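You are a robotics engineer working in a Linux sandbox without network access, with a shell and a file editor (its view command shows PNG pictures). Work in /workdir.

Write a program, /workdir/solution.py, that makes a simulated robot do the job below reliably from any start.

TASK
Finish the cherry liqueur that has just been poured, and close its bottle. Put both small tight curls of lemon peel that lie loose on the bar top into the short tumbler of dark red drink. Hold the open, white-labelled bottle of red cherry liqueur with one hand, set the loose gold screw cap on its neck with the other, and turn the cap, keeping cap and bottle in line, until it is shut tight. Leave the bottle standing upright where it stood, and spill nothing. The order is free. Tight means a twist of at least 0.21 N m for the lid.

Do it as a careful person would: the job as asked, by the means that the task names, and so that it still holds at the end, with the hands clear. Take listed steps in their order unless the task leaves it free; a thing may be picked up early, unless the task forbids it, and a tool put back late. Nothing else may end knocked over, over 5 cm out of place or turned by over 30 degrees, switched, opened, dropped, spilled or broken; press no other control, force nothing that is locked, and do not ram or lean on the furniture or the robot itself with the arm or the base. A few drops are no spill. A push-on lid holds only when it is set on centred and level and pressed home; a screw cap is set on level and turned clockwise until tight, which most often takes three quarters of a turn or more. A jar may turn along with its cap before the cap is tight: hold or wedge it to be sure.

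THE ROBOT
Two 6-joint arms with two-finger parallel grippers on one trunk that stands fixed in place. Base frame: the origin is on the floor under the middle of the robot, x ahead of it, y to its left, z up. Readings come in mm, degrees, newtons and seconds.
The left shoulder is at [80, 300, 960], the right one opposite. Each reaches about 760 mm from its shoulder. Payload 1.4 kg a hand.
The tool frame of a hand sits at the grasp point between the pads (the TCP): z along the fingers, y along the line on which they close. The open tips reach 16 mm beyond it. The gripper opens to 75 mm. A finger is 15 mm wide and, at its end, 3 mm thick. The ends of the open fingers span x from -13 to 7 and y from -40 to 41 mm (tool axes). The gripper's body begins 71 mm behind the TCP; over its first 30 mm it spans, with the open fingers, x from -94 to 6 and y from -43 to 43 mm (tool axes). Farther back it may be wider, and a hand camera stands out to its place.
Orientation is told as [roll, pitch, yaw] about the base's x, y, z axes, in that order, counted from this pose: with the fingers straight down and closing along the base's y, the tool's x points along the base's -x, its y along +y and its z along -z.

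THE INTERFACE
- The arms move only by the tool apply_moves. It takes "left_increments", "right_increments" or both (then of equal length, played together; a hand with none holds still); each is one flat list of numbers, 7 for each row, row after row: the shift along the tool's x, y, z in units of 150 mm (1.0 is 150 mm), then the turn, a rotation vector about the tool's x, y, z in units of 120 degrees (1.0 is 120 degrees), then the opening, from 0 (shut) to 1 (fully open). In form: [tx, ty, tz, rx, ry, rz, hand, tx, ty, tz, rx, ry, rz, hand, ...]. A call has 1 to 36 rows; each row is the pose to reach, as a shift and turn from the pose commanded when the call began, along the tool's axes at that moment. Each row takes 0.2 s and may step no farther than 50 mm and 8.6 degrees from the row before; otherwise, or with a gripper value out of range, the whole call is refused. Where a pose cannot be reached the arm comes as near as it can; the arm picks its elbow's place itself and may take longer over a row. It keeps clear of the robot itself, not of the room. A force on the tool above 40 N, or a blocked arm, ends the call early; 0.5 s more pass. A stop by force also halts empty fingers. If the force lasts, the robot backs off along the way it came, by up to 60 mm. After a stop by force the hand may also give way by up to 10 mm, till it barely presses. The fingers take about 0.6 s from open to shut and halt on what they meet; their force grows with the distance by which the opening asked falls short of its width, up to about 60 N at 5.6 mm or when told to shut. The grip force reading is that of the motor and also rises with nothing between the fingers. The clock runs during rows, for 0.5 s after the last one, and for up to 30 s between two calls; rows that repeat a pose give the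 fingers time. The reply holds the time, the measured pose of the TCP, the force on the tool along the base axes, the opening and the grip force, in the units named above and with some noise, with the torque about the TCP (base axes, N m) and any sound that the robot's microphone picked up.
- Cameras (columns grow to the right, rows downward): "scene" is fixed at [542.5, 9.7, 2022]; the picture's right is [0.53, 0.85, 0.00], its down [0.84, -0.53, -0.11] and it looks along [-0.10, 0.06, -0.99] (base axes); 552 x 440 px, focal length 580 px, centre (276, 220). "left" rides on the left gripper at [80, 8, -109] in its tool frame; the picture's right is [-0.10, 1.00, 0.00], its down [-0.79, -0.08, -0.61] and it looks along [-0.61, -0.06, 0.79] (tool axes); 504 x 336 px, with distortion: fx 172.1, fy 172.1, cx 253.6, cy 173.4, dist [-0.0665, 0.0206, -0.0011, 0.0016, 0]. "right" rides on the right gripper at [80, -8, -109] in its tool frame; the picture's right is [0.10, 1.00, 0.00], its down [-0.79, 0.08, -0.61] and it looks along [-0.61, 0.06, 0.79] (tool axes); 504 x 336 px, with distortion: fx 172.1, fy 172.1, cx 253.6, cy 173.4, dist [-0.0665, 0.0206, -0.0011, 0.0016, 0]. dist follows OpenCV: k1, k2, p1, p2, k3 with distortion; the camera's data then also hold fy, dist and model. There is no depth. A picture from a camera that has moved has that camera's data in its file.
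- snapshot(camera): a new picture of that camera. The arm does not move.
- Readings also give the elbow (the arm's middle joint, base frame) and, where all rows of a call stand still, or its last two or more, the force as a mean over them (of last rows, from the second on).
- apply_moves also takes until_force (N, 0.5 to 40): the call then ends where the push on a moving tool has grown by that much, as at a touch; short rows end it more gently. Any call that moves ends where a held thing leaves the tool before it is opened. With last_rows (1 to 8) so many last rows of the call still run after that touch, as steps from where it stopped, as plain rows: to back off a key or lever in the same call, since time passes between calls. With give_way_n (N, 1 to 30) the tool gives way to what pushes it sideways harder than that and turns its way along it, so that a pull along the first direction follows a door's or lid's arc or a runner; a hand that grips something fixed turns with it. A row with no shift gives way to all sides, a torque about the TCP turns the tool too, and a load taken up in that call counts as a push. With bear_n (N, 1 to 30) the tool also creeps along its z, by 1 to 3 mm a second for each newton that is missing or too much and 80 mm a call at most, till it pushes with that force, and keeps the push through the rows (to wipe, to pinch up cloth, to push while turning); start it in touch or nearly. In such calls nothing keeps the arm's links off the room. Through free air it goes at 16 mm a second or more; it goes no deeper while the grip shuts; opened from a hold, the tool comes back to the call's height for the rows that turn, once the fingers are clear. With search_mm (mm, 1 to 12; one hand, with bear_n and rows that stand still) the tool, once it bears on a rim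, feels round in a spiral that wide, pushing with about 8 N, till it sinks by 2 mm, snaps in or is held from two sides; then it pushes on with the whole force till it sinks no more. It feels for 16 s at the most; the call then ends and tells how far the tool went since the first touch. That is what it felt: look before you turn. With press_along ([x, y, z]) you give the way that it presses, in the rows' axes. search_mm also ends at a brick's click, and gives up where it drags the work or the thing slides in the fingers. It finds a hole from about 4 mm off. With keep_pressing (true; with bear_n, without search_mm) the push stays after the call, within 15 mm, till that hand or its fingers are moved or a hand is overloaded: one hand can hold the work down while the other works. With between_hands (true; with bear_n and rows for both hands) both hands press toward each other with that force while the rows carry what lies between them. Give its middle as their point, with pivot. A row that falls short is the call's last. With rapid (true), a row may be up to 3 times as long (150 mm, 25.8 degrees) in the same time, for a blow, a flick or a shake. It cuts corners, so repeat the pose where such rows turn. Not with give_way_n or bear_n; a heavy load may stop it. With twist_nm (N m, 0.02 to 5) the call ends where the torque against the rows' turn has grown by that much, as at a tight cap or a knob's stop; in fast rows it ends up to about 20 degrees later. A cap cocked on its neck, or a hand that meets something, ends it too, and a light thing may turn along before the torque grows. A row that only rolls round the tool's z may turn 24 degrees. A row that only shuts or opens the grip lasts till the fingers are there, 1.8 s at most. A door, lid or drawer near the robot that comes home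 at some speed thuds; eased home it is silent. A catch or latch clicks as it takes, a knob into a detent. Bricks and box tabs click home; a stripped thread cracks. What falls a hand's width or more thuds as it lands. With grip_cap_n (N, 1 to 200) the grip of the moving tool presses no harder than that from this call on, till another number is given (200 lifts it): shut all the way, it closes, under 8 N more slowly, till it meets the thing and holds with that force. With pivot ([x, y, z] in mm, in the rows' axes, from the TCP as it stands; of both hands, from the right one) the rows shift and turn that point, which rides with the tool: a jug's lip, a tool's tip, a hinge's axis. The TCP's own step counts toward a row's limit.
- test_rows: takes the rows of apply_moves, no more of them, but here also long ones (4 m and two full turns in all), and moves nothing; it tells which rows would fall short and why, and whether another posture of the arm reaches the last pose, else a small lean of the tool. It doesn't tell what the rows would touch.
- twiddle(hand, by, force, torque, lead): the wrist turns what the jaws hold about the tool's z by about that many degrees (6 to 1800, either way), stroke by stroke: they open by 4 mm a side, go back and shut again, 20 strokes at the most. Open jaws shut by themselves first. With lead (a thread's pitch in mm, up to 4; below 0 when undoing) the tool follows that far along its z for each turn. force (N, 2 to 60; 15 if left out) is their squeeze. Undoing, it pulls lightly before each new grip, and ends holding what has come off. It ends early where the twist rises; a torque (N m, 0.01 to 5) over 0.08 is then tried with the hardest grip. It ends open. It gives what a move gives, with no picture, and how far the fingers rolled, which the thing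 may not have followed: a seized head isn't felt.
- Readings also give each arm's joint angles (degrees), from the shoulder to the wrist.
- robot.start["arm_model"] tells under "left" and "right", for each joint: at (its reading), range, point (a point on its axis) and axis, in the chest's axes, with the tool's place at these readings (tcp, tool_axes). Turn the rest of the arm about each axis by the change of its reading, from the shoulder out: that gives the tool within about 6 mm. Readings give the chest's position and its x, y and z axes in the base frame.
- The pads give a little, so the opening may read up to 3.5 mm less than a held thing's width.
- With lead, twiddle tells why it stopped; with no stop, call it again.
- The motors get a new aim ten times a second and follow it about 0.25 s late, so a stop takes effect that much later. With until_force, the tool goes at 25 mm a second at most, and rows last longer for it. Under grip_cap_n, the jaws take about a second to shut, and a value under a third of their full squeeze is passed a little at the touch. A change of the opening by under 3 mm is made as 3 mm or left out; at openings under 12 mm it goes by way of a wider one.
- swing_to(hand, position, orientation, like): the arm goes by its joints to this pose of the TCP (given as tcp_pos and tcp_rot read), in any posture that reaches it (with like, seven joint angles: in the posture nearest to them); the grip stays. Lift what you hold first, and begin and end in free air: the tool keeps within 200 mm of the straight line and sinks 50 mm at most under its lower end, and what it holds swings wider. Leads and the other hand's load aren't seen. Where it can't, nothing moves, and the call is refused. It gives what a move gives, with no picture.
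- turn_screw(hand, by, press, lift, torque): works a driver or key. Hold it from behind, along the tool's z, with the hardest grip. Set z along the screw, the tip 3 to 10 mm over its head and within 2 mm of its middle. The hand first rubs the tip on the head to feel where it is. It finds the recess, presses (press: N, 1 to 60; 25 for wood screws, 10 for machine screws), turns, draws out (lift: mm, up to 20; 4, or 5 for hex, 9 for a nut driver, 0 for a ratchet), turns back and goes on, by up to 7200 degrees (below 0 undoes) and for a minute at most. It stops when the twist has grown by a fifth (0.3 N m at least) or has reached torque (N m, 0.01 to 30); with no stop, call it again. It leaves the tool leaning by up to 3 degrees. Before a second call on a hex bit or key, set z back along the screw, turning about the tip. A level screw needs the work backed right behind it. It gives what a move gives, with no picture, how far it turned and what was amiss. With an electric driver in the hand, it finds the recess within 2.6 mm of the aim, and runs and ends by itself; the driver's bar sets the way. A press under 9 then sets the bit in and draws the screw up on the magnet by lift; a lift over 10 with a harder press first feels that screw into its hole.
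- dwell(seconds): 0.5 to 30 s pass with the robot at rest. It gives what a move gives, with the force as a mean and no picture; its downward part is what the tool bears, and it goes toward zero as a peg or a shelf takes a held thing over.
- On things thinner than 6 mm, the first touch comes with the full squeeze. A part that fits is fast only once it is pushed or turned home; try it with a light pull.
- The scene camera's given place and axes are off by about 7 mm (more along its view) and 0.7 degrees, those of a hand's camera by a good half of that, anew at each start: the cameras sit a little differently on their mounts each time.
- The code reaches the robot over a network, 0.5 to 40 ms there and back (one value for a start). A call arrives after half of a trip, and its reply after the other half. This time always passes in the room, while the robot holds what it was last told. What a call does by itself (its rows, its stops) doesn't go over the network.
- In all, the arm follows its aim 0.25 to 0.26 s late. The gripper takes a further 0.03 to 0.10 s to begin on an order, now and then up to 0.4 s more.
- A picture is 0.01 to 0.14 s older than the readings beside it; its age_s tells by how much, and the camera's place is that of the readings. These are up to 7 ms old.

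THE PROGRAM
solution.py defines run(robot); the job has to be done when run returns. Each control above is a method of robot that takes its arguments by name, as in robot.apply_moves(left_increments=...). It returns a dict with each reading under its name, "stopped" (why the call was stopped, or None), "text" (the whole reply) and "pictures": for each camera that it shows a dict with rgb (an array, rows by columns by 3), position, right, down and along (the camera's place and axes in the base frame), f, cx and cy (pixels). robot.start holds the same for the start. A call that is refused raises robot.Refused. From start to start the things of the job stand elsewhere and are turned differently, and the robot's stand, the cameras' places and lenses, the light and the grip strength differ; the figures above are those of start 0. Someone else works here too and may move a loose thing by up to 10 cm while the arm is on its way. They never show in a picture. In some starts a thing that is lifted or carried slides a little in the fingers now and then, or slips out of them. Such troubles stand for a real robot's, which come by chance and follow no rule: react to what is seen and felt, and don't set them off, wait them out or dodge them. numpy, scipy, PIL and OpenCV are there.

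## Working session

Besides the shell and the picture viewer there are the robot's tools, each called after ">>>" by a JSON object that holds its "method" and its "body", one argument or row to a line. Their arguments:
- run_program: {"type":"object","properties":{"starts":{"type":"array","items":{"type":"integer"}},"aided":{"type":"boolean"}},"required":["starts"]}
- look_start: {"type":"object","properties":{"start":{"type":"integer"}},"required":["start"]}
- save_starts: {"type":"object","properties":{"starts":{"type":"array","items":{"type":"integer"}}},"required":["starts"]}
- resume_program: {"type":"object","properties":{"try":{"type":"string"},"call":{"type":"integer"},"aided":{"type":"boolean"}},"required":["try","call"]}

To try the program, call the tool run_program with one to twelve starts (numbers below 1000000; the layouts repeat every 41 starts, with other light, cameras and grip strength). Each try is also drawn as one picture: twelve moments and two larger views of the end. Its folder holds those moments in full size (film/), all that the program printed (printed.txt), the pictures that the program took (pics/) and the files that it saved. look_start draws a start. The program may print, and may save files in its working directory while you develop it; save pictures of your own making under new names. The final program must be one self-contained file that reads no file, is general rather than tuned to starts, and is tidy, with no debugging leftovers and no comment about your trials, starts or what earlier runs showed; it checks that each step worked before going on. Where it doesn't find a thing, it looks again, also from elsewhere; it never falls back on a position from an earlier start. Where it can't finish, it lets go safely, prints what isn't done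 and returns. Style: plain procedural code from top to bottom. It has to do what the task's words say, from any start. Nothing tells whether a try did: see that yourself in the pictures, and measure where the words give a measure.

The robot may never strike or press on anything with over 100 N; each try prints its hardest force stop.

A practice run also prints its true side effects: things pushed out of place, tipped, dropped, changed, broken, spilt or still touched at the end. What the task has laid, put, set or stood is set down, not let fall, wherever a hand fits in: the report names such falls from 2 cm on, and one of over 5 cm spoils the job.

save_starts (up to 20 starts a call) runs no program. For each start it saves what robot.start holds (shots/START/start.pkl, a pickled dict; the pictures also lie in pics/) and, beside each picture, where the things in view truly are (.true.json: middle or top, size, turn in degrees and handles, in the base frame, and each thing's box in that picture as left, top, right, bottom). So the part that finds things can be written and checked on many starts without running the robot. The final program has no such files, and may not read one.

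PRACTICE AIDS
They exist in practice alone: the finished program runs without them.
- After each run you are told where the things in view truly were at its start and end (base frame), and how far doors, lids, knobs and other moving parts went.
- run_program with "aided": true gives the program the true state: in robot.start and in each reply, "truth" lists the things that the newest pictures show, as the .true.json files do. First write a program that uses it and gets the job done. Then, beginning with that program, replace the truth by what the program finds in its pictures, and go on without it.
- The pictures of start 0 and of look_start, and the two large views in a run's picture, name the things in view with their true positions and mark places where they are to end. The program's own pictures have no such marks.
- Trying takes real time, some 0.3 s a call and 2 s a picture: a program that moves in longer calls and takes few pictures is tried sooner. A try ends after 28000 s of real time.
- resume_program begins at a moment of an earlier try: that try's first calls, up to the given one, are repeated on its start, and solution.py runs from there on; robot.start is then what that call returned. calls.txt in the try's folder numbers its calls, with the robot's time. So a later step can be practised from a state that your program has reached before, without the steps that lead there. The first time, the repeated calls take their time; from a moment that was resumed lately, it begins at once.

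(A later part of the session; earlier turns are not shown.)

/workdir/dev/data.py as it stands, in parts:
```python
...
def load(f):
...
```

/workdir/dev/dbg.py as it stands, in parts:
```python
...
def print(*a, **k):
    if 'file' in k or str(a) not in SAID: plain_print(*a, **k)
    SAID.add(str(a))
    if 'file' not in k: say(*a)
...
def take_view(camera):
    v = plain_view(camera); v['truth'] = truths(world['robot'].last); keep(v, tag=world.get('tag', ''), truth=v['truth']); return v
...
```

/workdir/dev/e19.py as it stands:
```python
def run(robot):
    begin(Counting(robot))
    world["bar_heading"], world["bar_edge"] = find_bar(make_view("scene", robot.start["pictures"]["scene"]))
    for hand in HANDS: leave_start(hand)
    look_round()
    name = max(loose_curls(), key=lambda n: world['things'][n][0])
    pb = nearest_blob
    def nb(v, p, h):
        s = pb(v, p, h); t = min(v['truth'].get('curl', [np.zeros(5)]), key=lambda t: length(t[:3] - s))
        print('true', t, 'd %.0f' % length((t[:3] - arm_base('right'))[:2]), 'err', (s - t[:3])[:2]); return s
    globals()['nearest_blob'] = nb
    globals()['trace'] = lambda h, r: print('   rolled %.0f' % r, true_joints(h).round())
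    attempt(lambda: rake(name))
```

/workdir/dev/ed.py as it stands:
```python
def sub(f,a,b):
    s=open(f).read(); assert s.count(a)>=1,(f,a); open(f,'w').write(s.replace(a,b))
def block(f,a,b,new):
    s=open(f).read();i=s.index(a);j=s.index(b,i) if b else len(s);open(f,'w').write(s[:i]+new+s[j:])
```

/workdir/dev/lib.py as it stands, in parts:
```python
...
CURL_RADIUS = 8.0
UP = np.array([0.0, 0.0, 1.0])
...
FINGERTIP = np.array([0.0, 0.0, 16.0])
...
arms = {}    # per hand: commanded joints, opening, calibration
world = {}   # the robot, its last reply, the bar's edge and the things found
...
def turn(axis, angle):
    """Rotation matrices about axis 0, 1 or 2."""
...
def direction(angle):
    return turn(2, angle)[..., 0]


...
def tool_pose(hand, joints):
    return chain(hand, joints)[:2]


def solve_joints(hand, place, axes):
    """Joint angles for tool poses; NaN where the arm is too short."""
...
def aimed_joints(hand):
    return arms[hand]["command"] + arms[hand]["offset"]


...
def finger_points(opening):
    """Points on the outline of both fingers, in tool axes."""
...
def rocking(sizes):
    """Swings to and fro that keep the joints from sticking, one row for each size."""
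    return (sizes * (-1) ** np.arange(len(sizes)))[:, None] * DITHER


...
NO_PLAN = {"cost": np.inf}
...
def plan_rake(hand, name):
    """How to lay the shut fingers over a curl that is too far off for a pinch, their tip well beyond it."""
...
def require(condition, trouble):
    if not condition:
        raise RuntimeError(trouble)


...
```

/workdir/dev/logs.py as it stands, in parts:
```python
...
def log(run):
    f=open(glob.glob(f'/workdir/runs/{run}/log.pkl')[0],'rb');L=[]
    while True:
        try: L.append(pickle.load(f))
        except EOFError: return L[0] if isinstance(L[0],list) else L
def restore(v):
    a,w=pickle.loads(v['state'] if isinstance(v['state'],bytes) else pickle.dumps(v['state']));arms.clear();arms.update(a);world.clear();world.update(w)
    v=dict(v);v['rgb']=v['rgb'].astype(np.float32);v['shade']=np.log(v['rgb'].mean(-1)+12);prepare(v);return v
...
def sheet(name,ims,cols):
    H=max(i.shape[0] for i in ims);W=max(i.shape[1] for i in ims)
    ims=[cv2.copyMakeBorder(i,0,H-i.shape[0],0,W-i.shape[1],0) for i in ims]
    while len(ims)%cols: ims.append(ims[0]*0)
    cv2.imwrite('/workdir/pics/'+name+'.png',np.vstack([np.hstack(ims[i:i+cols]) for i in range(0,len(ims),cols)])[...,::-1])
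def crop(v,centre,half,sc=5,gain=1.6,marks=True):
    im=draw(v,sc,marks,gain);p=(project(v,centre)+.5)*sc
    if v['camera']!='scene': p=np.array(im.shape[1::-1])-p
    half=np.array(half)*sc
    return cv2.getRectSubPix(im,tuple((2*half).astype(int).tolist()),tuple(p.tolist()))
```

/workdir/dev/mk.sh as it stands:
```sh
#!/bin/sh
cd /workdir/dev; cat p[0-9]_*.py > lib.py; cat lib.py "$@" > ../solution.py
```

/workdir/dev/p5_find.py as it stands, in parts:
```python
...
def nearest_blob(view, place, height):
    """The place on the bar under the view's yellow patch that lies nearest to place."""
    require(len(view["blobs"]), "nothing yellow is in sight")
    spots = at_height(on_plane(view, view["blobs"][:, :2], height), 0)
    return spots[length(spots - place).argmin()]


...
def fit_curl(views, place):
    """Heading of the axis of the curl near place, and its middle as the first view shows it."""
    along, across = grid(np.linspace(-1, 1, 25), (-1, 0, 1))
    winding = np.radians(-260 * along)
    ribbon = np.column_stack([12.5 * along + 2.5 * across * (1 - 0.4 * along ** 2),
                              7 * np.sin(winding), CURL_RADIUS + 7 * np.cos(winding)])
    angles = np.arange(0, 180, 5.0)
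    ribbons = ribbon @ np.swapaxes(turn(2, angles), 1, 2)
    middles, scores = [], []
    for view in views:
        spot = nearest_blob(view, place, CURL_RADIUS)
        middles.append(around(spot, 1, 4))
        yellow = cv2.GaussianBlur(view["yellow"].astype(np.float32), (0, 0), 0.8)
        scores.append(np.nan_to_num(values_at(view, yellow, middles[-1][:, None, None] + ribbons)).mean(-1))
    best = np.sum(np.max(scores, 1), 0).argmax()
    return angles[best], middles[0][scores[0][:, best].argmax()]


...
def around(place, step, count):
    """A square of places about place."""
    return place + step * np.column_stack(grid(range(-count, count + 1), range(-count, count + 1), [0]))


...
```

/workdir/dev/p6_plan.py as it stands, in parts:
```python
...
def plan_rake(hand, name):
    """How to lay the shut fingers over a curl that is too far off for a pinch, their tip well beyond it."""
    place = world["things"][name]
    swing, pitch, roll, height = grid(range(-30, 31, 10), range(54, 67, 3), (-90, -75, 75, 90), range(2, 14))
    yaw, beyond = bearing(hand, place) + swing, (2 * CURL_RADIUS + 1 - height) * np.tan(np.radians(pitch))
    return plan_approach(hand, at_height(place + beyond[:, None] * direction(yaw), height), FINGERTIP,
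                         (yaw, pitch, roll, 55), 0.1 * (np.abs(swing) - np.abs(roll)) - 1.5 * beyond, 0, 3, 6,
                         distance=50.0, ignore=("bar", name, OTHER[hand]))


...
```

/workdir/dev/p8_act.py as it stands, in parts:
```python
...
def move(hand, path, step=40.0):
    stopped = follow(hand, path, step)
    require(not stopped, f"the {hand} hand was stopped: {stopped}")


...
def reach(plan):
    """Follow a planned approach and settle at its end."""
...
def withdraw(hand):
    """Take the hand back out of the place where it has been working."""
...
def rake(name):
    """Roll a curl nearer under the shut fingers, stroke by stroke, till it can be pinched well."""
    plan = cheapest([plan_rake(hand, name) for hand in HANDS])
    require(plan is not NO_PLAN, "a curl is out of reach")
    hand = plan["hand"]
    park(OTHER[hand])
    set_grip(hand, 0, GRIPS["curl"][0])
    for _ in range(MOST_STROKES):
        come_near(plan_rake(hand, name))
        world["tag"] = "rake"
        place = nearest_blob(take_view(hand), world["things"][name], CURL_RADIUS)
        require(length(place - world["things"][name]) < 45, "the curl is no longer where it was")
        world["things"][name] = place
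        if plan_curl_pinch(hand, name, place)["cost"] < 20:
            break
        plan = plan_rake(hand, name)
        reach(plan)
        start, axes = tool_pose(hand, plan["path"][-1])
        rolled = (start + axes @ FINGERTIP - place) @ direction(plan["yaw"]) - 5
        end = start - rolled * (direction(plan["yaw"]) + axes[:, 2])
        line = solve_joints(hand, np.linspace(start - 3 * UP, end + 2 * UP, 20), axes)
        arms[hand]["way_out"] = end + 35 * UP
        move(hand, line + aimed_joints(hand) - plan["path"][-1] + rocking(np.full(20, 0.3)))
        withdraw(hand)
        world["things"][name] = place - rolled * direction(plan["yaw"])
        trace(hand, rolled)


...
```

>>> {"method": "run_program", "body": {
  "starts": [19,101,142,183],
  "aided": true
}}

```text
start 19: the program ran to its end; ended at 223 s after 101 calls; force stops 0; side effects: none; picture: runs/040_start19/film.png
truly, at the start (base frame, mm): lemon twist middle [789.0, -206.0, 928.0], turned 117.0 degrees; tumbler middle [722.0, -109.0, 966.0], turned -163.0 degrees; lemon twist middle [623.0, -186.0, 928.0], turned 25.0 degrees; liqueur bottle middle [615.0, 36.0, 1046.0], turned 105.0 degrees; lid middle [650.0, 200.0, 931.0], turned 90.0 degrees; middle bar drawer middle [703.0, -250.0, 771.0], slid to 0.0 (shut 0.0, open 320.0); left bar drawer middle [703.0, 440.0, 771.0], slid to 0.0 (shut 0.0, open 320.0)
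truly, at the end (base frame, mm): lemon twist middle [579.0, -134.0, 928.0], turned 2.0 degrees; tumbler middle [722.0, -109.0, 966.0], turned -163.0 degrees; lemon twist middle [623.0, -186.0, 928.0], turned 25.0 degrees; liqueur bottle middle [615.0, 36.0, 1046.0], turned 105.0 degrees; middle bar drawer middle [703.0, -250.0, 771.0], slid to 0.0 (shut 0.0, open 320.0); lid middle [650.0, 200.0, 931.0], turned 90.0 degrees; gin bottle middle [930.0, -295.0, 1072.0], turned 60.0 degrees; lemon juice bottle stopper middle [871.0, -420.0, 1029.0], turned to -157.3 degrees (shut 0.0, open 180.0); honey syrup bottle middle [902.0, -392.0, 1014.0], turned 77.0 degrees; lemon juice bottle middle [870.0, -456.0, 1014.0], turned 100.0 degrees; left bar drawer middle [703.0, 440.0, 771.0], slid to 0.0 (shut 0.0, open 320.0)
truly, parts that move: middle bar drawer slides from 0 (shut) to 320 (open) mm: 0 at the start, 0 to 0 on the way, 0 at the end; left bar drawer slides from 0 (shut) to 320 (open) mm: 0 at the start, 0 to 0 on the way, 0 at the end; empty swing-top bottle lever turns from 0 (shut) to 135 (open) degrees: -0 at the start, -0 to -0 on the way, -0 at the end; lemon juice bottle lever turns from 0 (shut) to 135 (open) degrees: 24.3 at the start, 24.3 to 24.3 on the way, 24.3 at the end; lemon juice bottle stopper turns from 0 (shut) to 180 (open) degrees: -157.3 at the start, -157.3 to -157.3 on the way, -157.3 at the end; lemon juice bottle bail turns from 0 (shut) to 170 (open) degrees: 168.1 at the start, 168.1 to 168.1 on the way, 168.1 at the end; honey syrup bottle stopper turns from 0 (shut) to 180 (open) degrees: -63.8 at the start, -63.8 to -63.8 on the way, -63.8 at the end
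true [ 789. -206.  928.  117.  166.] d 740 err [-4.3 -4. ]
   rolled 15 [ 3. 61. 47.  9. 86. 73.]
true [ 768. -198.  928.  113.  178.] d 720 err [-3.6 -5. ]
   rolled 24 [ 3. 53. 59.  6. 86. 73.]
true [ 746. -186.  928.   60.  178.] d 700 err [-5.5 -1.8]
   rolled 24 [ 5. 47. 70.  1. 86. 73.]
true [ 732. -163.  928.   62.  166.] d 690 err [-4.5 -2.3]
   rolled 24 [ 4. 49. 66.  6. 74. 67.]
true [ 695. -153.  928.   23.  156.] d 656 err [-5.7 -3.8]
   rolled 13 [ 21.  41.  85.  -9. 107. -83.]
true [ 667. -150.  928.   19.  166.] d 630 err [-5.5 -1.4]
   rolled 24 [ 19.  31.  95.  -7.  94. -73.]
true [ 621. -149.  928.   14.  176.] d 585 err [-4.5 -0.3]
   rolled 24 [ 21.  22. 108. -11.  95. -73.]
true [ 579. -134.  928.    2.  164.] d 549 err [-3.4  0. ]

start 101: the program ran to its end; ended at 158 s after 75 calls; force stops 0; side effects: none; picture: runs/040_start101/film.png
truly, at the start (base frame, mm): lemon twist middle [789.0, -206.0, 928.0], turned 117.0 degrees; tumbler middle [722.0, -109.0, 966.0], turned -163.0 degrees; lemon twist middle [623.0, -186.0, 928.0], turned 25.0 degrees; liqueur bottle middle [615.0, 36.0, 1046.0], turned 105.0 degrees; lid middle [650.0, 200.0, 931.0], turned 90.0 degrees; middle bar drawer middle [703.0, -250.0, 771.0], slid to 0.0 (shut 0.0, open 320.0); left bar drawer middle [703.0, 440.0, 771.0], slid to 0.0 (shut 0.0, open 320.0)
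truly, at the end (base frame, mm): lemon twist middle [700.0, -201.0, 928.0], turned 114.0 degrees; tumbler middle [722.0, -109.0, 966.0], turned -163.0 degrees; lemon twist middle [623.0, -186.0, 928.0], turned 25.0 degrees; liqueur bottle middle [615.0, 36.0, 1046.0], turned 105.0 degrees; middle bar drawer middle [703.0, -250.0, 771.0], slid to 0.0 (shut 0.0, open 320.0); gin bottle middle [930.0, -295.0, 1072.0], turned 60.0 degrees; honey syrup bottle middle [902.0, -392.0, 1014.0], turned 77.0 degrees; lemon juice bottle stopper middle [871.0, -420.0, 1029.0], turned to -157.3 degrees (shut 0.0, open 180.0); lemon juice bottle middle [870.0, -456.0, 1014.0], turned 100.0 degrees; lid middle [650.0, 200.0, 931.0], turned 90.0 degrees; gin bottle cap middle [930.0, -295.0, 1218.0], turned 60.0 degrees; cocktail glass middle [1094.0, -144.0, 979.0], turned 90.0 degrees; left bar drawer middle [703.0, 440.0, 771.0], slid to 0.0 (shut 0.0, open 320.0); lemon middle [1038.0, 95.0, 951.0]
truly, parts that move: middle bar drawer slides from 0 (shut) to 320 (open) mm: 0 at the start, 0 to 0 on the way, 0 at the end; left bar drawer slides from 0 (shut) to 320 (open) mm: 0 at the start, 0 to 0 on the way, 0 at the end; lemon juice bottle lever turns from 0 (shut) to 135 (open) degrees: 24.3 at the start, 24.3 to 24.3 on the way, 24.3 at the end; lemon juice bottle stopper turns from 0 (shut) to 180 (open) degrees: -157.3 at the start, -157.3 to -157.3 on the way, -157.3 at the end; lemon juice bottle bail turns from 0 (shut) to 170 (open) degrees: 168.1 at the start, 168.1 to 168.1 on the way, 168.1 at the end; honey syrup bottle stopper turns from 0 (shut) to 180 (open) degrees: -63.8 at the start, -63.8 to -63.8 on the way, -63.8 at the end
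true [ 789. -206.  928.  117.  166.] d 740 err [-4.1 -3.1]
   rolled 15 [ 3. 61. 46.  9. 86. 73.]
true [ 775. -199.  928.  111.  176.] d 727 err [-4.3 -3.1]
   rolled 22 [   3.   56.   53.   15.   58. -108.]
true [ 771. -199.  928.  114.  166.] d 723 err [-8.5  2.3]
   rolled 22 [ 4. 52. 62.  4. 86. 88.]
true [ 741. -194.  928.  107.   39.] d 694 err [-4.6  1.8]
   rolled 24 [ 4. 46. 70.  3. 86. 73.]
true [ 700. -201.  928.  114.  167.] d 653 err [-5.5  3.3]

start 142: the program ran to its end; ended at 77 s after 48 calls; force stops 0; side effects: none; picture: runs/040_start142/film.png
truly, at the start (base frame, mm): lemon twist middle [789.0, -206.0, 928.0], turned 117.0 degrees; tumbler middle [722.0, -109.0, 966.0], turned -163.0 degrees; lemon twist middle [623.0, -186.0, 928.0], turned 25.0 degrees; liqueur bottle middle [615.0, 36.0, 1046.0], turned 105.0 degrees; lid middle [650.0, 200.0, 931.0], turned 90.0 degrees; middle bar drawer middle [703.0, -250.0, 771.0], slid to 0.0 (shut 0.0, open 320.0); left bar drawer middle [703.0, 440.0, 771.0], slid to 0.0 (shut 0.0, open 320.0)
truly, at the end (base frame, mm): lemon twist middle [786.0, -201.0, 928.0], turned 118.0 degrees; tumbler middle [722.0, -109.0, 966.0], turned -163.0 degrees; lemon twist middle [623.0, -186.0, 928.0], turned 25.0 degrees; liqueur bottle middle [615.0, 36.0, 1046.0], turned 105.0 degrees; gin bottle middle [930.0, -295.0, 1072.0], turned 60.0 degrees; middle bar drawer middle [703.0, -250.0, 771.0], slid to 0.0 (shut 0.0, open 320.0); honey syrup bottle middle [902.0, -392.0, 1014.0], turned 77.0 degrees; lemon juice bottle stopper middle [871.0, -420.0, 1029.0], turned to -157.3 degrees (shut 0.0, open 180.0); lemon juice bottle middle [870.0, -456.0, 1014.0], turned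 100.0 degrees; gin bottle cap middle [930.0, -295.0, 1218.0], turned 60.0 degrees; lid middle [650.0, 200.0, 931.0], turned 90.0 degrees; cocktail glass middle [1094.0, -144.0, 979.0], turned 90.0 degrees; cocktail shaker middle [895.0, -615.0, 995.0], turned 90.0 degrees; lemon middle [1038.0, 95.0, 951.0]; shaker lid middle [895.0, -615.0, 1097.0], turned 90.0 degrees; left bar drawer middle [703.0, 440.0, 771.0], slid to 0.0 (shut 0.0, open 320.0)
truly, parts that move: middle bar drawer slides from 0 (shut) to 320 (open) mm: 0 at the start, 0 to 0 on the way, 0 at the end; left bar drawer slides from 0 (shut) to 320 (open) mm: 0 at the start, 0 to 0 on the way, 0 at the end; empty swing-top bottle lever turns from 0 (shut) to 135 (open) degrees: -0 at the start, -0 to -0 on the way, -0 at the end; empty swing-top bottle stopper turns from 0 (shut) to 180 (open) degrees: 0 at the start, 0 to 0 on the way, 0 at the end; empty swing-top bottle bail turns from 0 (shut) to 170 (open) degrees: -0 at the start, -0 to -0 on the way, -0 at the end; lemon juice bottle lever turns from 0 (shut) to 135 (open) degrees: 24.3 at the start, 24.3 to 24.3 on the way, 24.3 at the end; lemon juice bottle stopper turns from 0 (shut) to 180 (open) degrees: -157.3 at the start, -157.3 to -157.3 on the way, -157.3 at the end; lemon juice bottle bail turns from 0 (shut) to 170 (open) degrees: 168.1 at the start, 168.1 to 168.1 on the way, 168.1 at the end
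true [ 789. -206.  928.  117.  166.] d 740 err [-4.  -4.4]
   rolled 15 [   2.   61.   47.   12.   58. -106.]
true [ 786. -201.  928.  118.  178.] d 738 err [416.4 597. ]
Trouble: the curl is no longer where it was

start 183: the program ran to its end; ended at 76 s after 48 calls; force stops 0; side effects: none; picture: runs/040_start183/film.png
truly, at the start (base frame, mm): lemon twist middle [789.0, -206.0, 928.0], turned 117.0 degrees; tumbler middle [722.0, -109.0, 966.0], turned -163.0 degrees; lemon twist middle [623.0, -185.0, 928.0], turned 25.0 degrees; liqueur bottle middle [615.0, 36.0, 1046.0], turned 105.0 degrees; lid middle [650.0, 200.0, 931.0], turned 90.0 degrees; middle bar drawer middle [703.0, -250.0, 771.0], slid to 0.0 (shut 0.0, open 320.0); left bar drawer middle [703.0, 440.0, 771.0], slid to 0.0 (shut 0.0, open 320.0)
truly, at the end (base frame, mm): lemon twist middle [785.0, -203.0, 928.0], turned 118.0 degrees; tumbler middle [722.0, -109.0, 966.0], turned -163.0 degrees; lemon twist middle [623.0, -185.0, 928.0], turned 25.0 degrees; liqueur bottle middle [615.0, 36.0, 1046.0], turned 105.0 degrees; gin bottle middle [930.0, -295.0, 1072.0], turned 60.0 degrees; middle bar drawer middle [703.0, -250.0, 771.0], slid to 0.0 (shut 0.0, open 320.0); honey syrup bottle middle [902.0, -392.0, 1014.0], turned 77.0 degrees; lemon juice bottle stopper middle [871.0, -420.0, 1029.0], turned to -157.3 degrees (shut 0.0, open 180.0); lemon juice bottle bail middle [871.0, -433.0, 1047.0], turned to 168.1 degrees (shut 0.0, open 170.0); lemon juice bottle middle [870.0, -456.0, 1014.0], turned 100.0 degrees; gin bottle cap middle [930.0, -295.0, 1218.0], turned 60.0 degrees; lid middle [650.0, 200.0, 931.0], turned 90.0 degrees; cocktail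 glass middle [1094.0, -144.0, 979.0], turned 90.0 degrees; cocktail shaker middle [895.0, -615.0, 995.0], turned 90.0 degrees; lemon middle [1038.0, 95.0, 951.0]; shaker lid middle [895.0, -615.0, 1097.0], turned 90.0 degrees
truly, parts that move: middle bar drawer slides from 0 (shut) to 320 (open) mm: 0 at the start, 0 to 0 on the way, 0 at the end; left bar drawer slides from 0 (shut) to 320 (open) mm: 0 at the start, 0 to 0 on the way, 0 at the end; lemon juice bottle stopper turns from 0 (shut) to 180 (open) degrees: -157.3 at the start, -157.3 to -157.3 on the way, -157.3 at the end; lemon juice bottle bail turns from 0 (shut) to 170 (open) degrees: 168.1 at the start, 168.1 to 168.1 on the way, 168.1 at the end; lemon juice bottle lever turns from 0 (shut) to 135 (open) degrees: 24.3 at the start, 24.3 to 24.3 on the way, 24.3 at the end; honey syrup bottle stopper turns from 0 (shut) to 180 (open) degrees: -63.8 at the start, -63.8 to -63.8 on the way, -63.8 at the end
true [ 789. -206.  928.  117.  166.] d 740 err [-3.5 -5.6]
   rolled 15 [   2.   61.   47.   12.   58. -106.]
true [ 785. -203.  928.  118.  173.] d 737 err [196.6 196.3]
Trouble: the curl is no longer where it was
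```

```bash
cd /workdir/dev; cat > t50.py <<'E'
from lib import *
import pickle,glob
np.set_printoptions(suppress=True,precision=1,linewidth=200)
for f in sorted(glob.glob('/workdir/runs/036*/grips.pkl')):
    R=[r for r in pickle.load(open(f,'rb')) if 'pose' in r];out=[]
    for p in (15,30,47):
        S=[r for r in R if r['pitch']==p]
        if not S: continue
        E=np.array([[*((r['seen']-r['t'][:3])@turn(2,r['yaw']))[:2],(r['pose'][0]+finger_points(44)@r['pose'][1].T)[:,2].min()-920] for r in S])
        H=np.array([(r['held'][:3]-r['held_pose'][0])@r['held_pose'][1] for r in S if 'held' in r])
        out.append(f"p{p} err {E.mean(0)} held {np.median(H,0)}")
    print(f[14:24],*out, 'axis sd %.1f'%np.std([(r['axis_seen']-r['t'][3]+90)%180-90 for r in R]))
E
python t50.py; cat > t51.py <<'E'
from logs import *
ims=[]
for run in sys.argv[1:]:
    for v in log(run):
        if v['tag']=='rake':
            v=restore(v);v['rgb'][~v['seen']]*=0.5;v['rgb'][cv2.morphologyEx(v['yellow'],cv2.MORPH_GRADIENT,np.ones((2,2)))>0]=(255,0,255)
            t=max(v['truth']['curl'],key=lambda t:t[0]);ims.append(crop(v,t[:3],(65,50),3,1.3,False))
sheet('a',ims[:9],3)
E
python t51.py 040_start142 040_start183 040_start101
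```

```text
036_start0 p15 err [-0.5  0.8 -0.5] held [0.5 0.2 7. ] p30 err [-1.2  0.6 -0.5] held [ 0.5 -0.4  8.1] p47 err [-0.5  1.3 -0.1] held [ 1.1 -0.1  7.5] axis sd 2.8
036_start1 p47 err [-1.4 -0.9 -1. ] held [0.2 1.7 6.9] axis sd 1.8
036_start2 p47 err [-1.9 -0.7 -1. ] held [ 0.6 -0.1  7.2] axis sd 1.8
036_start4 p15 err [-1.6 -1.  -0.6] held [-0.4  1.1  7.4] p30 err [-2.1 -0.4 -0.6] held [ 0.  -0.5  7.7] p47 err [-2.1 -1.1 -0.5] held [-0.5  0.6  8.8] axis sd 4.4
036_start5 p15 err [ 0.7 -0.9 -0.3] held [1.9 0.9 7.3] p30 err [ 0.2 -0.1 -0.4] held [1.7 0.3 7.7] p47 err [-0.1 -0.6 -0.3] held [1.6 0.7 6.9] axis sd 2.4
036_start6 p30 err [-1.4  0.4 -0.6] held [-0.3  0.   8.7] p47 err [-1.7  0.4 -0.7] held [ 0.3 -1.1  7.9] axis sd 1.9
```

View /workdir/pics/a.png

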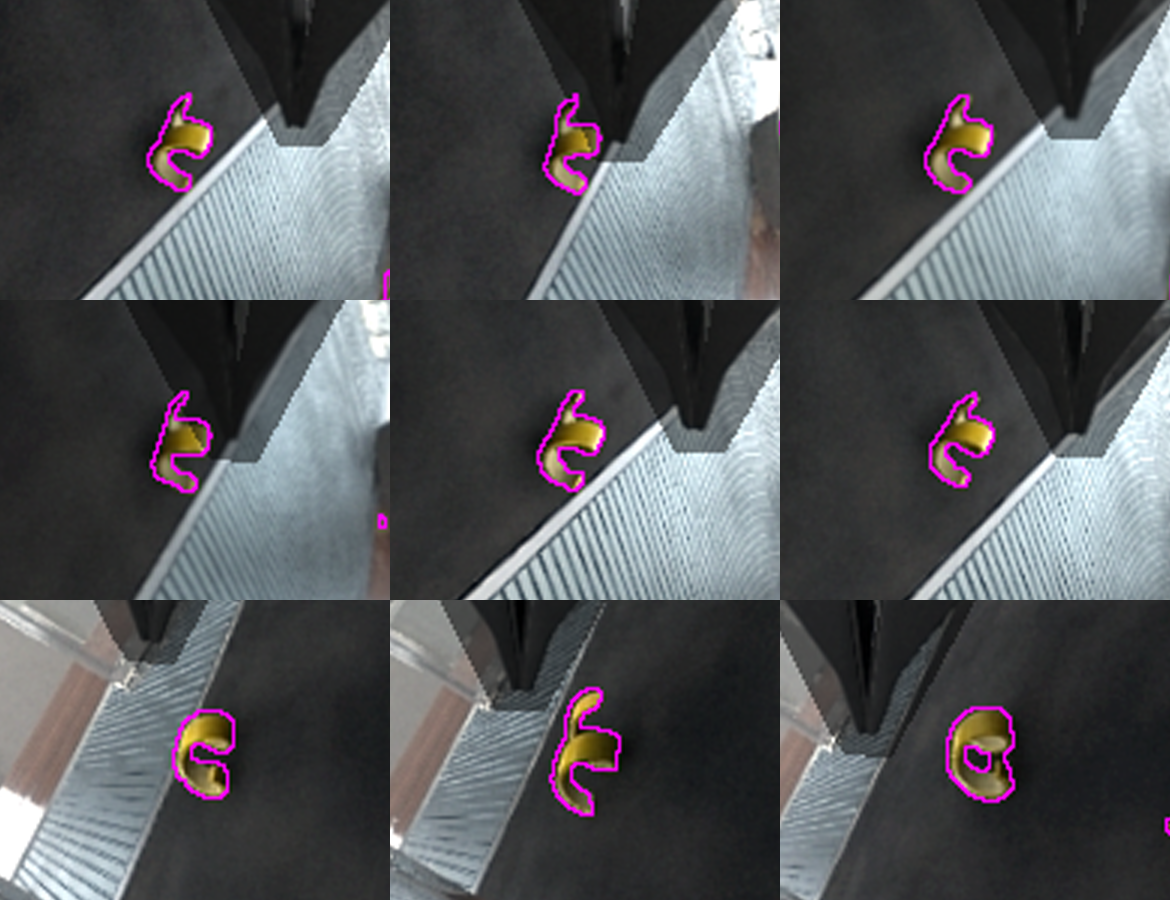

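```bash
cd /workdir/dev; python - <<'E'
from ed import *
sub('p6_plan.py','0.1 * (np.abs(swing) - np.abs(roll)) - 1.5 * beyond, 0, 3, 6,\n                         distance=50.0, ','0.25 * np.abs(swing) - 0.1 * np.abs(roll) - 1.5 * beyond, 0, 3, 6,\n                         distance=68.0, ')
sub('p8_act.py','''        place = nearest_blob(take_view(hand), world["things"][name], CURL_RADIUS)
''','''        world["curl_axes"][name], place = fit_curl([take_view(hand)], world["things"][name])
''')
sub('p5_find.py','middles.append(around(spot, 1, 4))','middles.append(around(spot, 1, 5))')
sub('e19.py','''    pb = nearest_blob
    def nb(v, p, h):
        s = pb(v, p, h); t''','''    pb = fit_curl
    def nb(V, p):
        v = V[0]; a, s = pb(V, p); t''')
sub('e19.py',"(s - t[:3])[:2]); return s","(s - t[:3])[:2], a); return a, s")
sub('e19.py',"globals()['nearest_blob']","globals()['fit_curl']")
E
sh mk.sh dbg.py e19.py
```

```text
(no output)
```

>>> {"method": "run_program", "body": {
  "starts": [101,142,183,224],
  "aided": true
}}

```text
start 101: the program ran to its end; ended at 192 s after 91 calls; force stops 0; side effects: none; picture: runs/041_start101/film.png
truly, at the start (base frame, mm): lemon twist middle [789.0, -206.0, 928.0], turned 117.0 degrees; tumbler middle [722.0, -109.0, 966.0], turned -163.0 degrees; lemon twist middle [623.0, -186.0, 928.0], turned 25.0 degrees; liqueur bottle middle [615.0, 36.0, 1046.0], turned 105.0 degrees; lid middle [650.0, 200.0, 931.0], turned 90.0 degrees; middle bar drawer middle [703.0, -250.0, 771.0], slid to 0.0 (shut 0.0, open 320.0); left bar drawer middle [703.0, 440.0, 771.0], slid to 0.0 (shut 0.0, open 320.0)
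truly, at the end (base frame, mm): lemon twist middle [665.0, -162.0, 928.0], turned 54.0 degrees; tumbler middle [722.0, -109.0, 966.0], turned -163.0 degrees; lemon twist middle [623.0, -186.0, 928.0], turned 25.0 degrees; liqueur bottle middle [615.0, 36.0, 1046.0], turned 105.0 degrees; middle bar drawer middle [703.0, -250.0, 771.0], slid to 0.0 (shut 0.0, open 320.0); gin bottle middle [930.0, -295.0, 1072.0], turned 60.0 degrees; lid middle [650.0, 200.0, 931.0], turned 90.0 degrees; honey syrup bottle middle [902.0, -392.0, 1014.0], turned 77.0 degrees; lemon juice bottle stopper middle [871.0, -420.0, 1029.0], turned to -157.3 degrees (shut 0.0, open 180.0); lemon juice bottle middle [870.0, -456.0, 1014.0], turned 100.0 degrees; gin bottle cap middle [930.0, -295.0, 1218.0], turned 60.0 degrees; left bar drawer middle [703.0, 440.0, 771.0], slid to 0.0 (shut 0.0, open 320.0); cocktail glass middle [1094.0, -144.0, 979.0], turned 90.0 degrees
truly, parts that move: middle bar drawer slides from 0 (shut) to 320 (open) mm: 0 at the start, 0 to 0 on the way, 0 at the end; left bar drawer slides from 0 (shut) to 320 (open) mm: 0 at the start, 0 to 0 on the way, 0 at the end; lemon juice bottle lever turns from 0 (shut) to 135 (open) degrees: 24.3 at the start, 24.3 to 24.3 on the way, 24.3 at the end; lemon juice bottle stopper turns from 0 (shut) to 180 (open) degrees: -157.3 at the start, -157.3 to -157.3 on the way, -157.3 at the end; lemon juice bottle bail turns from 0 (shut) to 170 (open) degrees: 168.1 at the start, 168.1 to 168.1 on the way, 168.1 at the end; honey syrup bottle stopper turns from 0 (shut) to 180 (open) degrees: -63.8 at the start, -63.8 to -63.8 on the way, -63.8 at the end
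true [ 789. -206.  928.  117.  166.] d 740 err [-4.6 -1.2] 115.0
   rolled 15 [ 3. 61. 46.  9. 86. 73.]
true [ 778. -197.  928.  113.  176.] d 730 err [-3.5 -2.5] 115.0
   rolled 20 [ 4. 56. 55.  4. 86. 73.]
true [ 759. -186.  928.  115.  166.] d 713 err [-3.9 -3. ] 115.0
   rolled 24 [ 5. 51. 61.  7. 86. 73.]
true [ 725. -170.  928.   73.  176.] d 683 err [-1.3 -4.6] 70.0
   rolled 24 [ 3. 47. 70.  3. 74. 67.]
true [ 705. -159.  928.   51.  153.] d 665 err [-3.2 -5.4] 45.0
   rolled 14 [ 16.  47.  62.  25. 117.  96.]
true [ 690. -156.  928.   50.  172.] d 651 err [-3.7  1.2] 50.0
   rolled 15 [ 21.  41.  82.  -2. 106. -82.]
true [ 665. -162.  928.   54.  166.] d 626 err [-2.4  1.8] 55.0

start 142: the program ran to its end; ended at 194 s after 93 calls; force stops 0; side effects: none; picture: runs/041_start142/film.png
truly, at the start (base frame, mm): lemon twist middle [789.0, -206.0, 928.0], turned 117.0 degrees; tumbler middle [722.0, -109.0, 966.0], turned -163.0 degrees; lemon twist middle [623.0, -186.0, 928.0], turned 25.0 degrees; liqueur bottle middle [615.0, 36.0, 1046.0], turned 105.0 degrees; lid middle [650.0, 200.0, 931.0], turned 90.0 degrees; middle bar drawer middle [703.0, -250.0, 771.0], slid to 0.0 (shut 0.0, open 320.0); left bar drawer middle [703.0, 440.0, 771.0], slid to 0.0 (shut 0.0, open 320.0)
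truly, at the end (base frame, mm): lemon twist middle [656.0, -184.0, 928.0], turned 139.0 degrees; tumbler middle [722.0, -109.0, 966.0], turned -163.0 degrees; lemon twist middle [623.0, -186.0, 928.0], turned 25.0 degrees; liqueur bottle middle [615.0, 36.0, 1046.0], turned 105.0 degrees; middle bar drawer middle [703.0, -250.0, 771.0], slid to 0.0 (shut 0.0, open 320.0); gin bottle middle [930.0, -295.0, 1072.0], turned 60.0 degrees; lemon juice bottle stopper middle [871.0, -420.0, 1029.0], turned to -157.3 degrees (shut 0.0, open 180.0); honey syrup bottle middle [902.0, -392.0, 1014.0], turned 77.0 degrees; lid middle [650.0, 200.0, 931.0], turned 90.0 degrees; lemon juice bottle middle [870.0, -456.0, 1014.0], turned 100.0 degrees; gin bottle cap middle [930.0, -295.0, 1218.0], turned 60.0 degrees; left bar drawer middle [703.0, 440.0, 771.0], slid to 0.0 (shut 0.0, open 320.0)
truly, parts that move: middle bar drawer slides from 0 (shut) to 320 (open) mm: 0 at the start, 0 to 0 on the way, 0 at the end; left bar drawer slides from 0 (shut) to 320 (open) mm: 0 at the start, 0 to 0 on the way, 0 at the end; empty swing-top bottle lever turns from 0 (shut) to 135 (open) degrees: -0 at the start, -0 to -0 on the way, -0 at the end; empty swing-top bottle stopper turns from 0 (shut) to 180 (open) degrees: 0 at the start, 0 to 0 on the way, 0 at the end; empty swing-top bottle bail turns from 0 (shut) to 170 (open) degrees: -0 at the start, -0 to -0 on the way, -0 at the end; lemon juice bottle lever turns from 0 (shut) to 135 (open) degrees: 24.3 at the start, 24.3 to 24.3 on the way, 24.3 at the end; lemon juice bottle stopper turns from 0 (shut) to 180 (open) degrees: -157.3 at the start, -157.3 to -157.3 on the way, -157.3 at the end; lemon juice bottle bail turns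 from 0 (shut) to 170 (open) degrees: 168.1 at the start, 168.1 to 168.1 on the way, 168.1 at the end
true [ 789. -206.  928.  117.  166.] d 740 err [-3.6 -2.8] 115.0
   rolled 15 [ 3. 61. 47.  8. 86. 73.]
true [ 781. -202.  928.  116.  178.] d 732 err [-4.7 -2.3] 115.0
   rolled 20 [ 3. 56. 55.  4. 86. 73.]
true [ 763. -191.  928.  117.  171.] d 716 err [-3.7 -1.6] 120.0
   rolled 22 [ 4. 52. 63.  4. 86. 88.]
true [ 720. -179.  928.  108.  166.] d 676 err [-3.8 -0.6] 110.0
   rolled 24 [ 2. 45. 72.  3. 74. 67.]
true [ 714. -174.  928.  113.  168.] d 671 err [-1.9 -2.4] 115.0
   rolled 24 [ 3. 44. 74.  2. 74. 67.]
true [ 680. -176.  928.  127.   39.] d 637 err [1.4 0.9] 105.0
   rolled 24 [-0. 42. 76.  5. 62. 59.]
true [ 656. -184.  928.  139.   25.] d 612 err [0.1 3. ] 15.0

start 183: the program ran to its end; ended at 166 s after 84 calls; force stops 0; side effects: none; picture: runs/041_start183/film.png
truly, at the start (base frame, mm): lemon twist middle [789.0, -206.0, 928.0], turned 117.0 degrees; tumbler middle [722.0, -109.0, 966.0], turned -163.0 degrees; lemon twist middle [623.0, -185.0, 928.0], turned 25.0 degrees; liqueur bottle middle [615.0, 36.0, 1046.0], turned 105.0 degrees; lid middle [650.0, 200.0, 931.0], turned 90.0 degrees; middle bar drawer middle [703.0, -250.0, 771.0], slid to 0.0 (shut 0.0, open 320.0); left bar drawer middle [703.0, 440.0, 771.0], slid to 0.0 (shut 0.0, open 320.0)
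truly, at the end (base frame, mm): lemon twist middle [673.0, -182.0, 928.0], turned 110.0 degrees; tumbler middle [722.0, -109.0, 966.0], turned -163.0 degrees; lemon twist middle [623.0, -185.0, 928.0], turned 25.0 degrees; liqueur bottle middle [615.0, 36.0, 1046.0], turned 105.0 degrees; middle bar drawer middle [703.0, -250.0, 771.0], slid to 0.0 (shut 0.0, open 320.0); gin bottle middle [930.0, -295.0, 1072.0], turned 60.0 degrees; honey syrup bottle middle [902.0, -392.0, 1014.0], turned 77.0 degrees; lemon juice bottle stopper middle [871.0, -420.0, 1029.0], turned to -157.3 degrees (shut 0.0, open 180.0); lemon juice bottle bail middle [871.0, -433.0, 1047.0], turned to 168.1 degrees (shut 0.0, open 170.0); lid middle [650.0, 200.0, 931.0], turned 90.0 degrees; lemon juice bottle middle [870.0, -456.0, 1014.0], turned 100.0 degrees; gin bottle cap middle [930.0, -295.0, 1218.0], turned 60.0 degrees; cocktail glass middle [1094.0, -144.0, 979.0], turned 90.0 degrees; left bar drawer middle [703.0, 440.0, 771.0], slid to 0.0 (shut 0.0, open 320.0)
truly, parts that move: middle bar drawer slides from 0 (shut) to 320 (open) mm: 0 at the start, 0 to 0 on the way, 0 at the end; left bar drawer slides from 0 (shut) to 320 (open) mm: 0 at the start, 0 to 0 on the way, 0 at the end; lemon juice bottle stopper turns from 0 (shut) to 180 (open) degrees: -157.3 at the start, -157.3 to -157.3 on the way, -157.3 at the end; lemon juice bottle bail turns from 0 (shut) to 170 (open) degrees: 168.1 at the start, 168.1 to 168.1 on the way, 168.1 at the end; lemon juice bottle lever turns from 0 (shut) to 135 (open) degrees: 24.3 at the start, 24.3 to 24.3 on the way, 24.3 at the end; honey syrup bottle stopper turns from 0 (shut) to 180 (open) degrees: -63.8 at the start, -63.8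 to -63.8 on the way, -63.8 at the end
true [ 789. -206.  928.  117.  166.] d 740 err [-4.7 -3.7] 115.0
   rolled 13 [ 3. 61. 46.  8. 86. 73.]
true [ 780. -199.  928.  111.  178.] d 732 err [-5.2 -1.3] 115.0
   rolled 20 [ 3. 56. 55.  5. 86. 73.]
true [ 763. -184.  928.  116.  178.] d 717 err [-6.6 -1.6] 115.0
   rolled 24 [ 5. 51. 62.  6. 86. 73.]
true [ 745. -177.  928.  110.  179.] d 700 err [-4.6 -2.8] 110.0
   rolled 24 [ 5. 47. 69.  2. 86. 73.]
true [ 708. -172.  928.  115.   39.] d 665 err [-3.6  3.1] 95.0
   rolled 21 [ 3. 45. 70.  9. 75. 66.]
true [ 673. -182.  928.  110.  180.] d 629 err [-2.9 -2.9] 115.0

start 224: the program ran to its end; ended at 190 s after 92 calls; force stops 0; side effects: none; picture: runs/041_start224/film.png
truly, at the start (base frame, mm): lemon twist middle [789.0, -206.0, 928.0], turned 117.0 degrees; tumbler middle [722.0, -109.0, 966.0], turned -163.0 degrees; lemon twist middle [623.0, -186.0, 928.0], turned 25.0 degrees; liqueur bottle middle [615.0, 36.0, 1046.0], turned 105.0 degrees; lid middle [650.0, 200.0, 931.0], turned 90.0 degrees; middle bar drawer middle [703.0, -250.0, 771.0], slid to 0.0 (shut 0.0, open 320.0); left bar drawer middle [703.0, 440.0, 771.0], slid to 0.0 (shut 0.0, open 320.0)
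truly, at the end (base frame, mm): lemon twist middle [706.0, -152.0, 928.0], turned 89.0 degrees; tumbler middle [722.0, -109.0, 966.0], turned -163.0 degrees; lemon twist middle [623.0, -186.0, 928.0], turned 25.0 degrees; liqueur bottle middle [615.0, 36.0, 1046.0], turned 105.0 degrees; middle bar drawer middle [703.0, -250.0, 771.0], slid to 0.0 (shut 0.0, open 320.0); gin bottle middle [930.0, -295.0, 1072.0], turned 60.0 degrees; honey syrup bottle middle [902.0, -392.0, 1014.0], turned 77.0 degrees; lemon juice bottle stopper middle [871.0, -420.0, 1029.0], turned to -157.3 degrees (shut 0.0, open 180.0); lid middle [650.0, 200.0, 931.0], turned 90.0 degrees; lemon juice bottle middle [870.0, -456.0, 1014.0], turned 100.0 degrees; gin bottle cap middle [930.0, -295.0, 1218.0], turned 60.0 degrees; cocktail glass middle [1094.0, -144.0, 979.0], turned 90.0 degrees; left bar drawer middle [703.0, 440.0, 771.0], slid to 0.0 (shut 0.0, open 320.0)
truly, parts that move: middle bar drawer slides from 0 (shut) to 320 (open) mm: 0 at the start, 0 to 0 on the way, 0 at the end; left bar drawer slides from 0 (shut) to 320 (open) mm: 0 at the start, 0 to 0 on the way, 0 at the end; empty swing-top bottle lever turns from 0 (shut) to 135 (open) degrees: -0 at the start, -0 to -0 on the way, -0 at the end; empty swing-top bottle stopper turns from 0 (shut) to 180 (open) degrees: 0 at the start, 0 to 0 on the way, 0 at the end; empty swing-top bottle bail turns from 0 (shut) to 170 (open) degrees: -0 at the start, -0 to -0 on the way, -0 at the end; lemon juice bottle stopper turns from 0 (shut) to 180 (open) degrees: -157.3 at the start, -157.3 to -157.3 on the way, -157.3 at the end; lemon juice bottle lever turns from 0 (shut) to 135 (open) degrees: 24.3 at the start, 24.3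 to 24.3 on the way, 24.3 at the end; lemon juice bottle bail turns from 0 (shut) to 170 (open) degrees: 168.1 at the start, 168.1 to 168.1 on the way, 168.1 at the end
true [ 789. -206.  928.  117.  166.] d 740 err [-2.9 -1.6] 115.0
   rolled 13 [ 3. 62. 44.  9. 86. 73.]
true [ 779. -197.  928.  115.  178.] d 731 err [-4.  -1.4] 115.0
   rolled 20 [ 4. 56. 56.  4. 86. 73.]
true [ 743. -191.  928.  104.  150.] d 696 err [-3.8 -0.3] 105.0
   rolled 24 [ 4. 47. 69.  4. 86. 73.]
true [ 714. -187.  928.  111.    7.] d 668 err [ 3.3 -6. ] 145.0
   rolled 24 [ 4. 41. 79. -1. 86. 73.]
true [ 725. -172.  928.   87.  166.] d 682 err [-1.5 -2.5] 90.0
   rolled 24 [ 3. 47. 70.  3. 74. 67.]
true [ 706. -152.  928.   89.  164.] d 667 err [-1.5 -3.7] 90.0
   rolled 1 [ 15.  46.  65.  16.  84. -95.]
true [ 706. -152.  928.   89.  166.] d 667 err [-1.3 -1.6] 90.0
Trouble: no way was found for the hand
```

```bash
cd /workdir/dev; python - <<'E'
from ed import *
block('p8_act.py','''        plan = plan_rake(hand, name)
        reach(plan)''','''        withdraw(hand)
        world["things"][name] = place - rolled''','''        plan = plan_rake(hand, name)
        require(plan is not NO_PLAN, "a curl is out of reach")
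        start, axes = tool_pose(hand, plan["path"][-1])
        above = solve_joints(hand, start + 11 * UP, axes)
        reach({**plan, "path": [*plan["path"][:-1], above]})
        rolled = (start + axes @ FINGERTIP - place) @ direction(plan["yaw"]) - 4
        end = start - rolled * (direction(plan["yaw"]) + axes[:, 2])
        stroke = np.vstack([np.linspace(start + 9 * UP, start - 4 * UP, 7), np.linspace(start - 4 * UP, end + UP, 20)])
        arms[hand]["way_out"] = end + 35 * UP
        move(hand, solve_joints(hand, stroke, axes) + aimed_joints(hand) - above + rocking(np.full(27, 0.3)))
''')
E
sh mk.sh dbg.py e19.py; sed -n '/^def rake/,/^def add_curl/p' p8_act.py
```

```text
def rake(name):
    """Roll a curl nearer under the shut fingers, stroke by stroke, till it can be pinched well."""
    plan = cheapest([plan_rake(hand, name) for hand in HANDS])
    require(plan is not NO_PLAN, "a curl is out of reach")
    hand = plan["hand"]
    park(OTHER[hand])
    set_grip(hand, 0, GRIPS["curl"][0])
    for _ in range(MOST_STROKES):
        come_near(plan_rake(hand, name))
        world["tag"] = "rake"
        world["curl_axes"][name], place = fit_curl([take_view(hand)], world["things"][name])
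        require(length(place - world["things"][name]) < 45, "the curl is no longer where it was")
        world["things"][name] = place
        if plan_curl_pinch(hand, name, place)["cost"] < 20:
            break
        plan = plan_rake(hand, name)
        require(plan is not NO_PLAN, "a curl is out of reach")
        start, axes = tool_pose(hand, plan["path"][-1])
        above = solve_joints(hand, start + 11 * UP, axes)
        reach({**plan, "path": [*plan["path"][:-1], above]})
        rolled = (start + axes @ FINGERTIP - place) @ direction(plan["yaw"]) - 4
        end = start - rolled * (direction(plan["yaw"]) + axes[:, 2])
        stroke = np.vstack([np.linspace(start + 9 * UP, start - 4 * UP, 7), np.linspace(start - 4 * UP, end + UP, 20)])
        arms[hand]["way_out"] = end + 35 * UP
        move(hand, solve_joints(hand, stroke, axes) + aimed_joints(hand) - above + rocking(np.full(27, 0.3)))
        withdraw(hand)
        world["things"][name] = place - rolled * direction(plan["yaw"])
        trace(hand, rolled)


def add_curl(hand, name):
```

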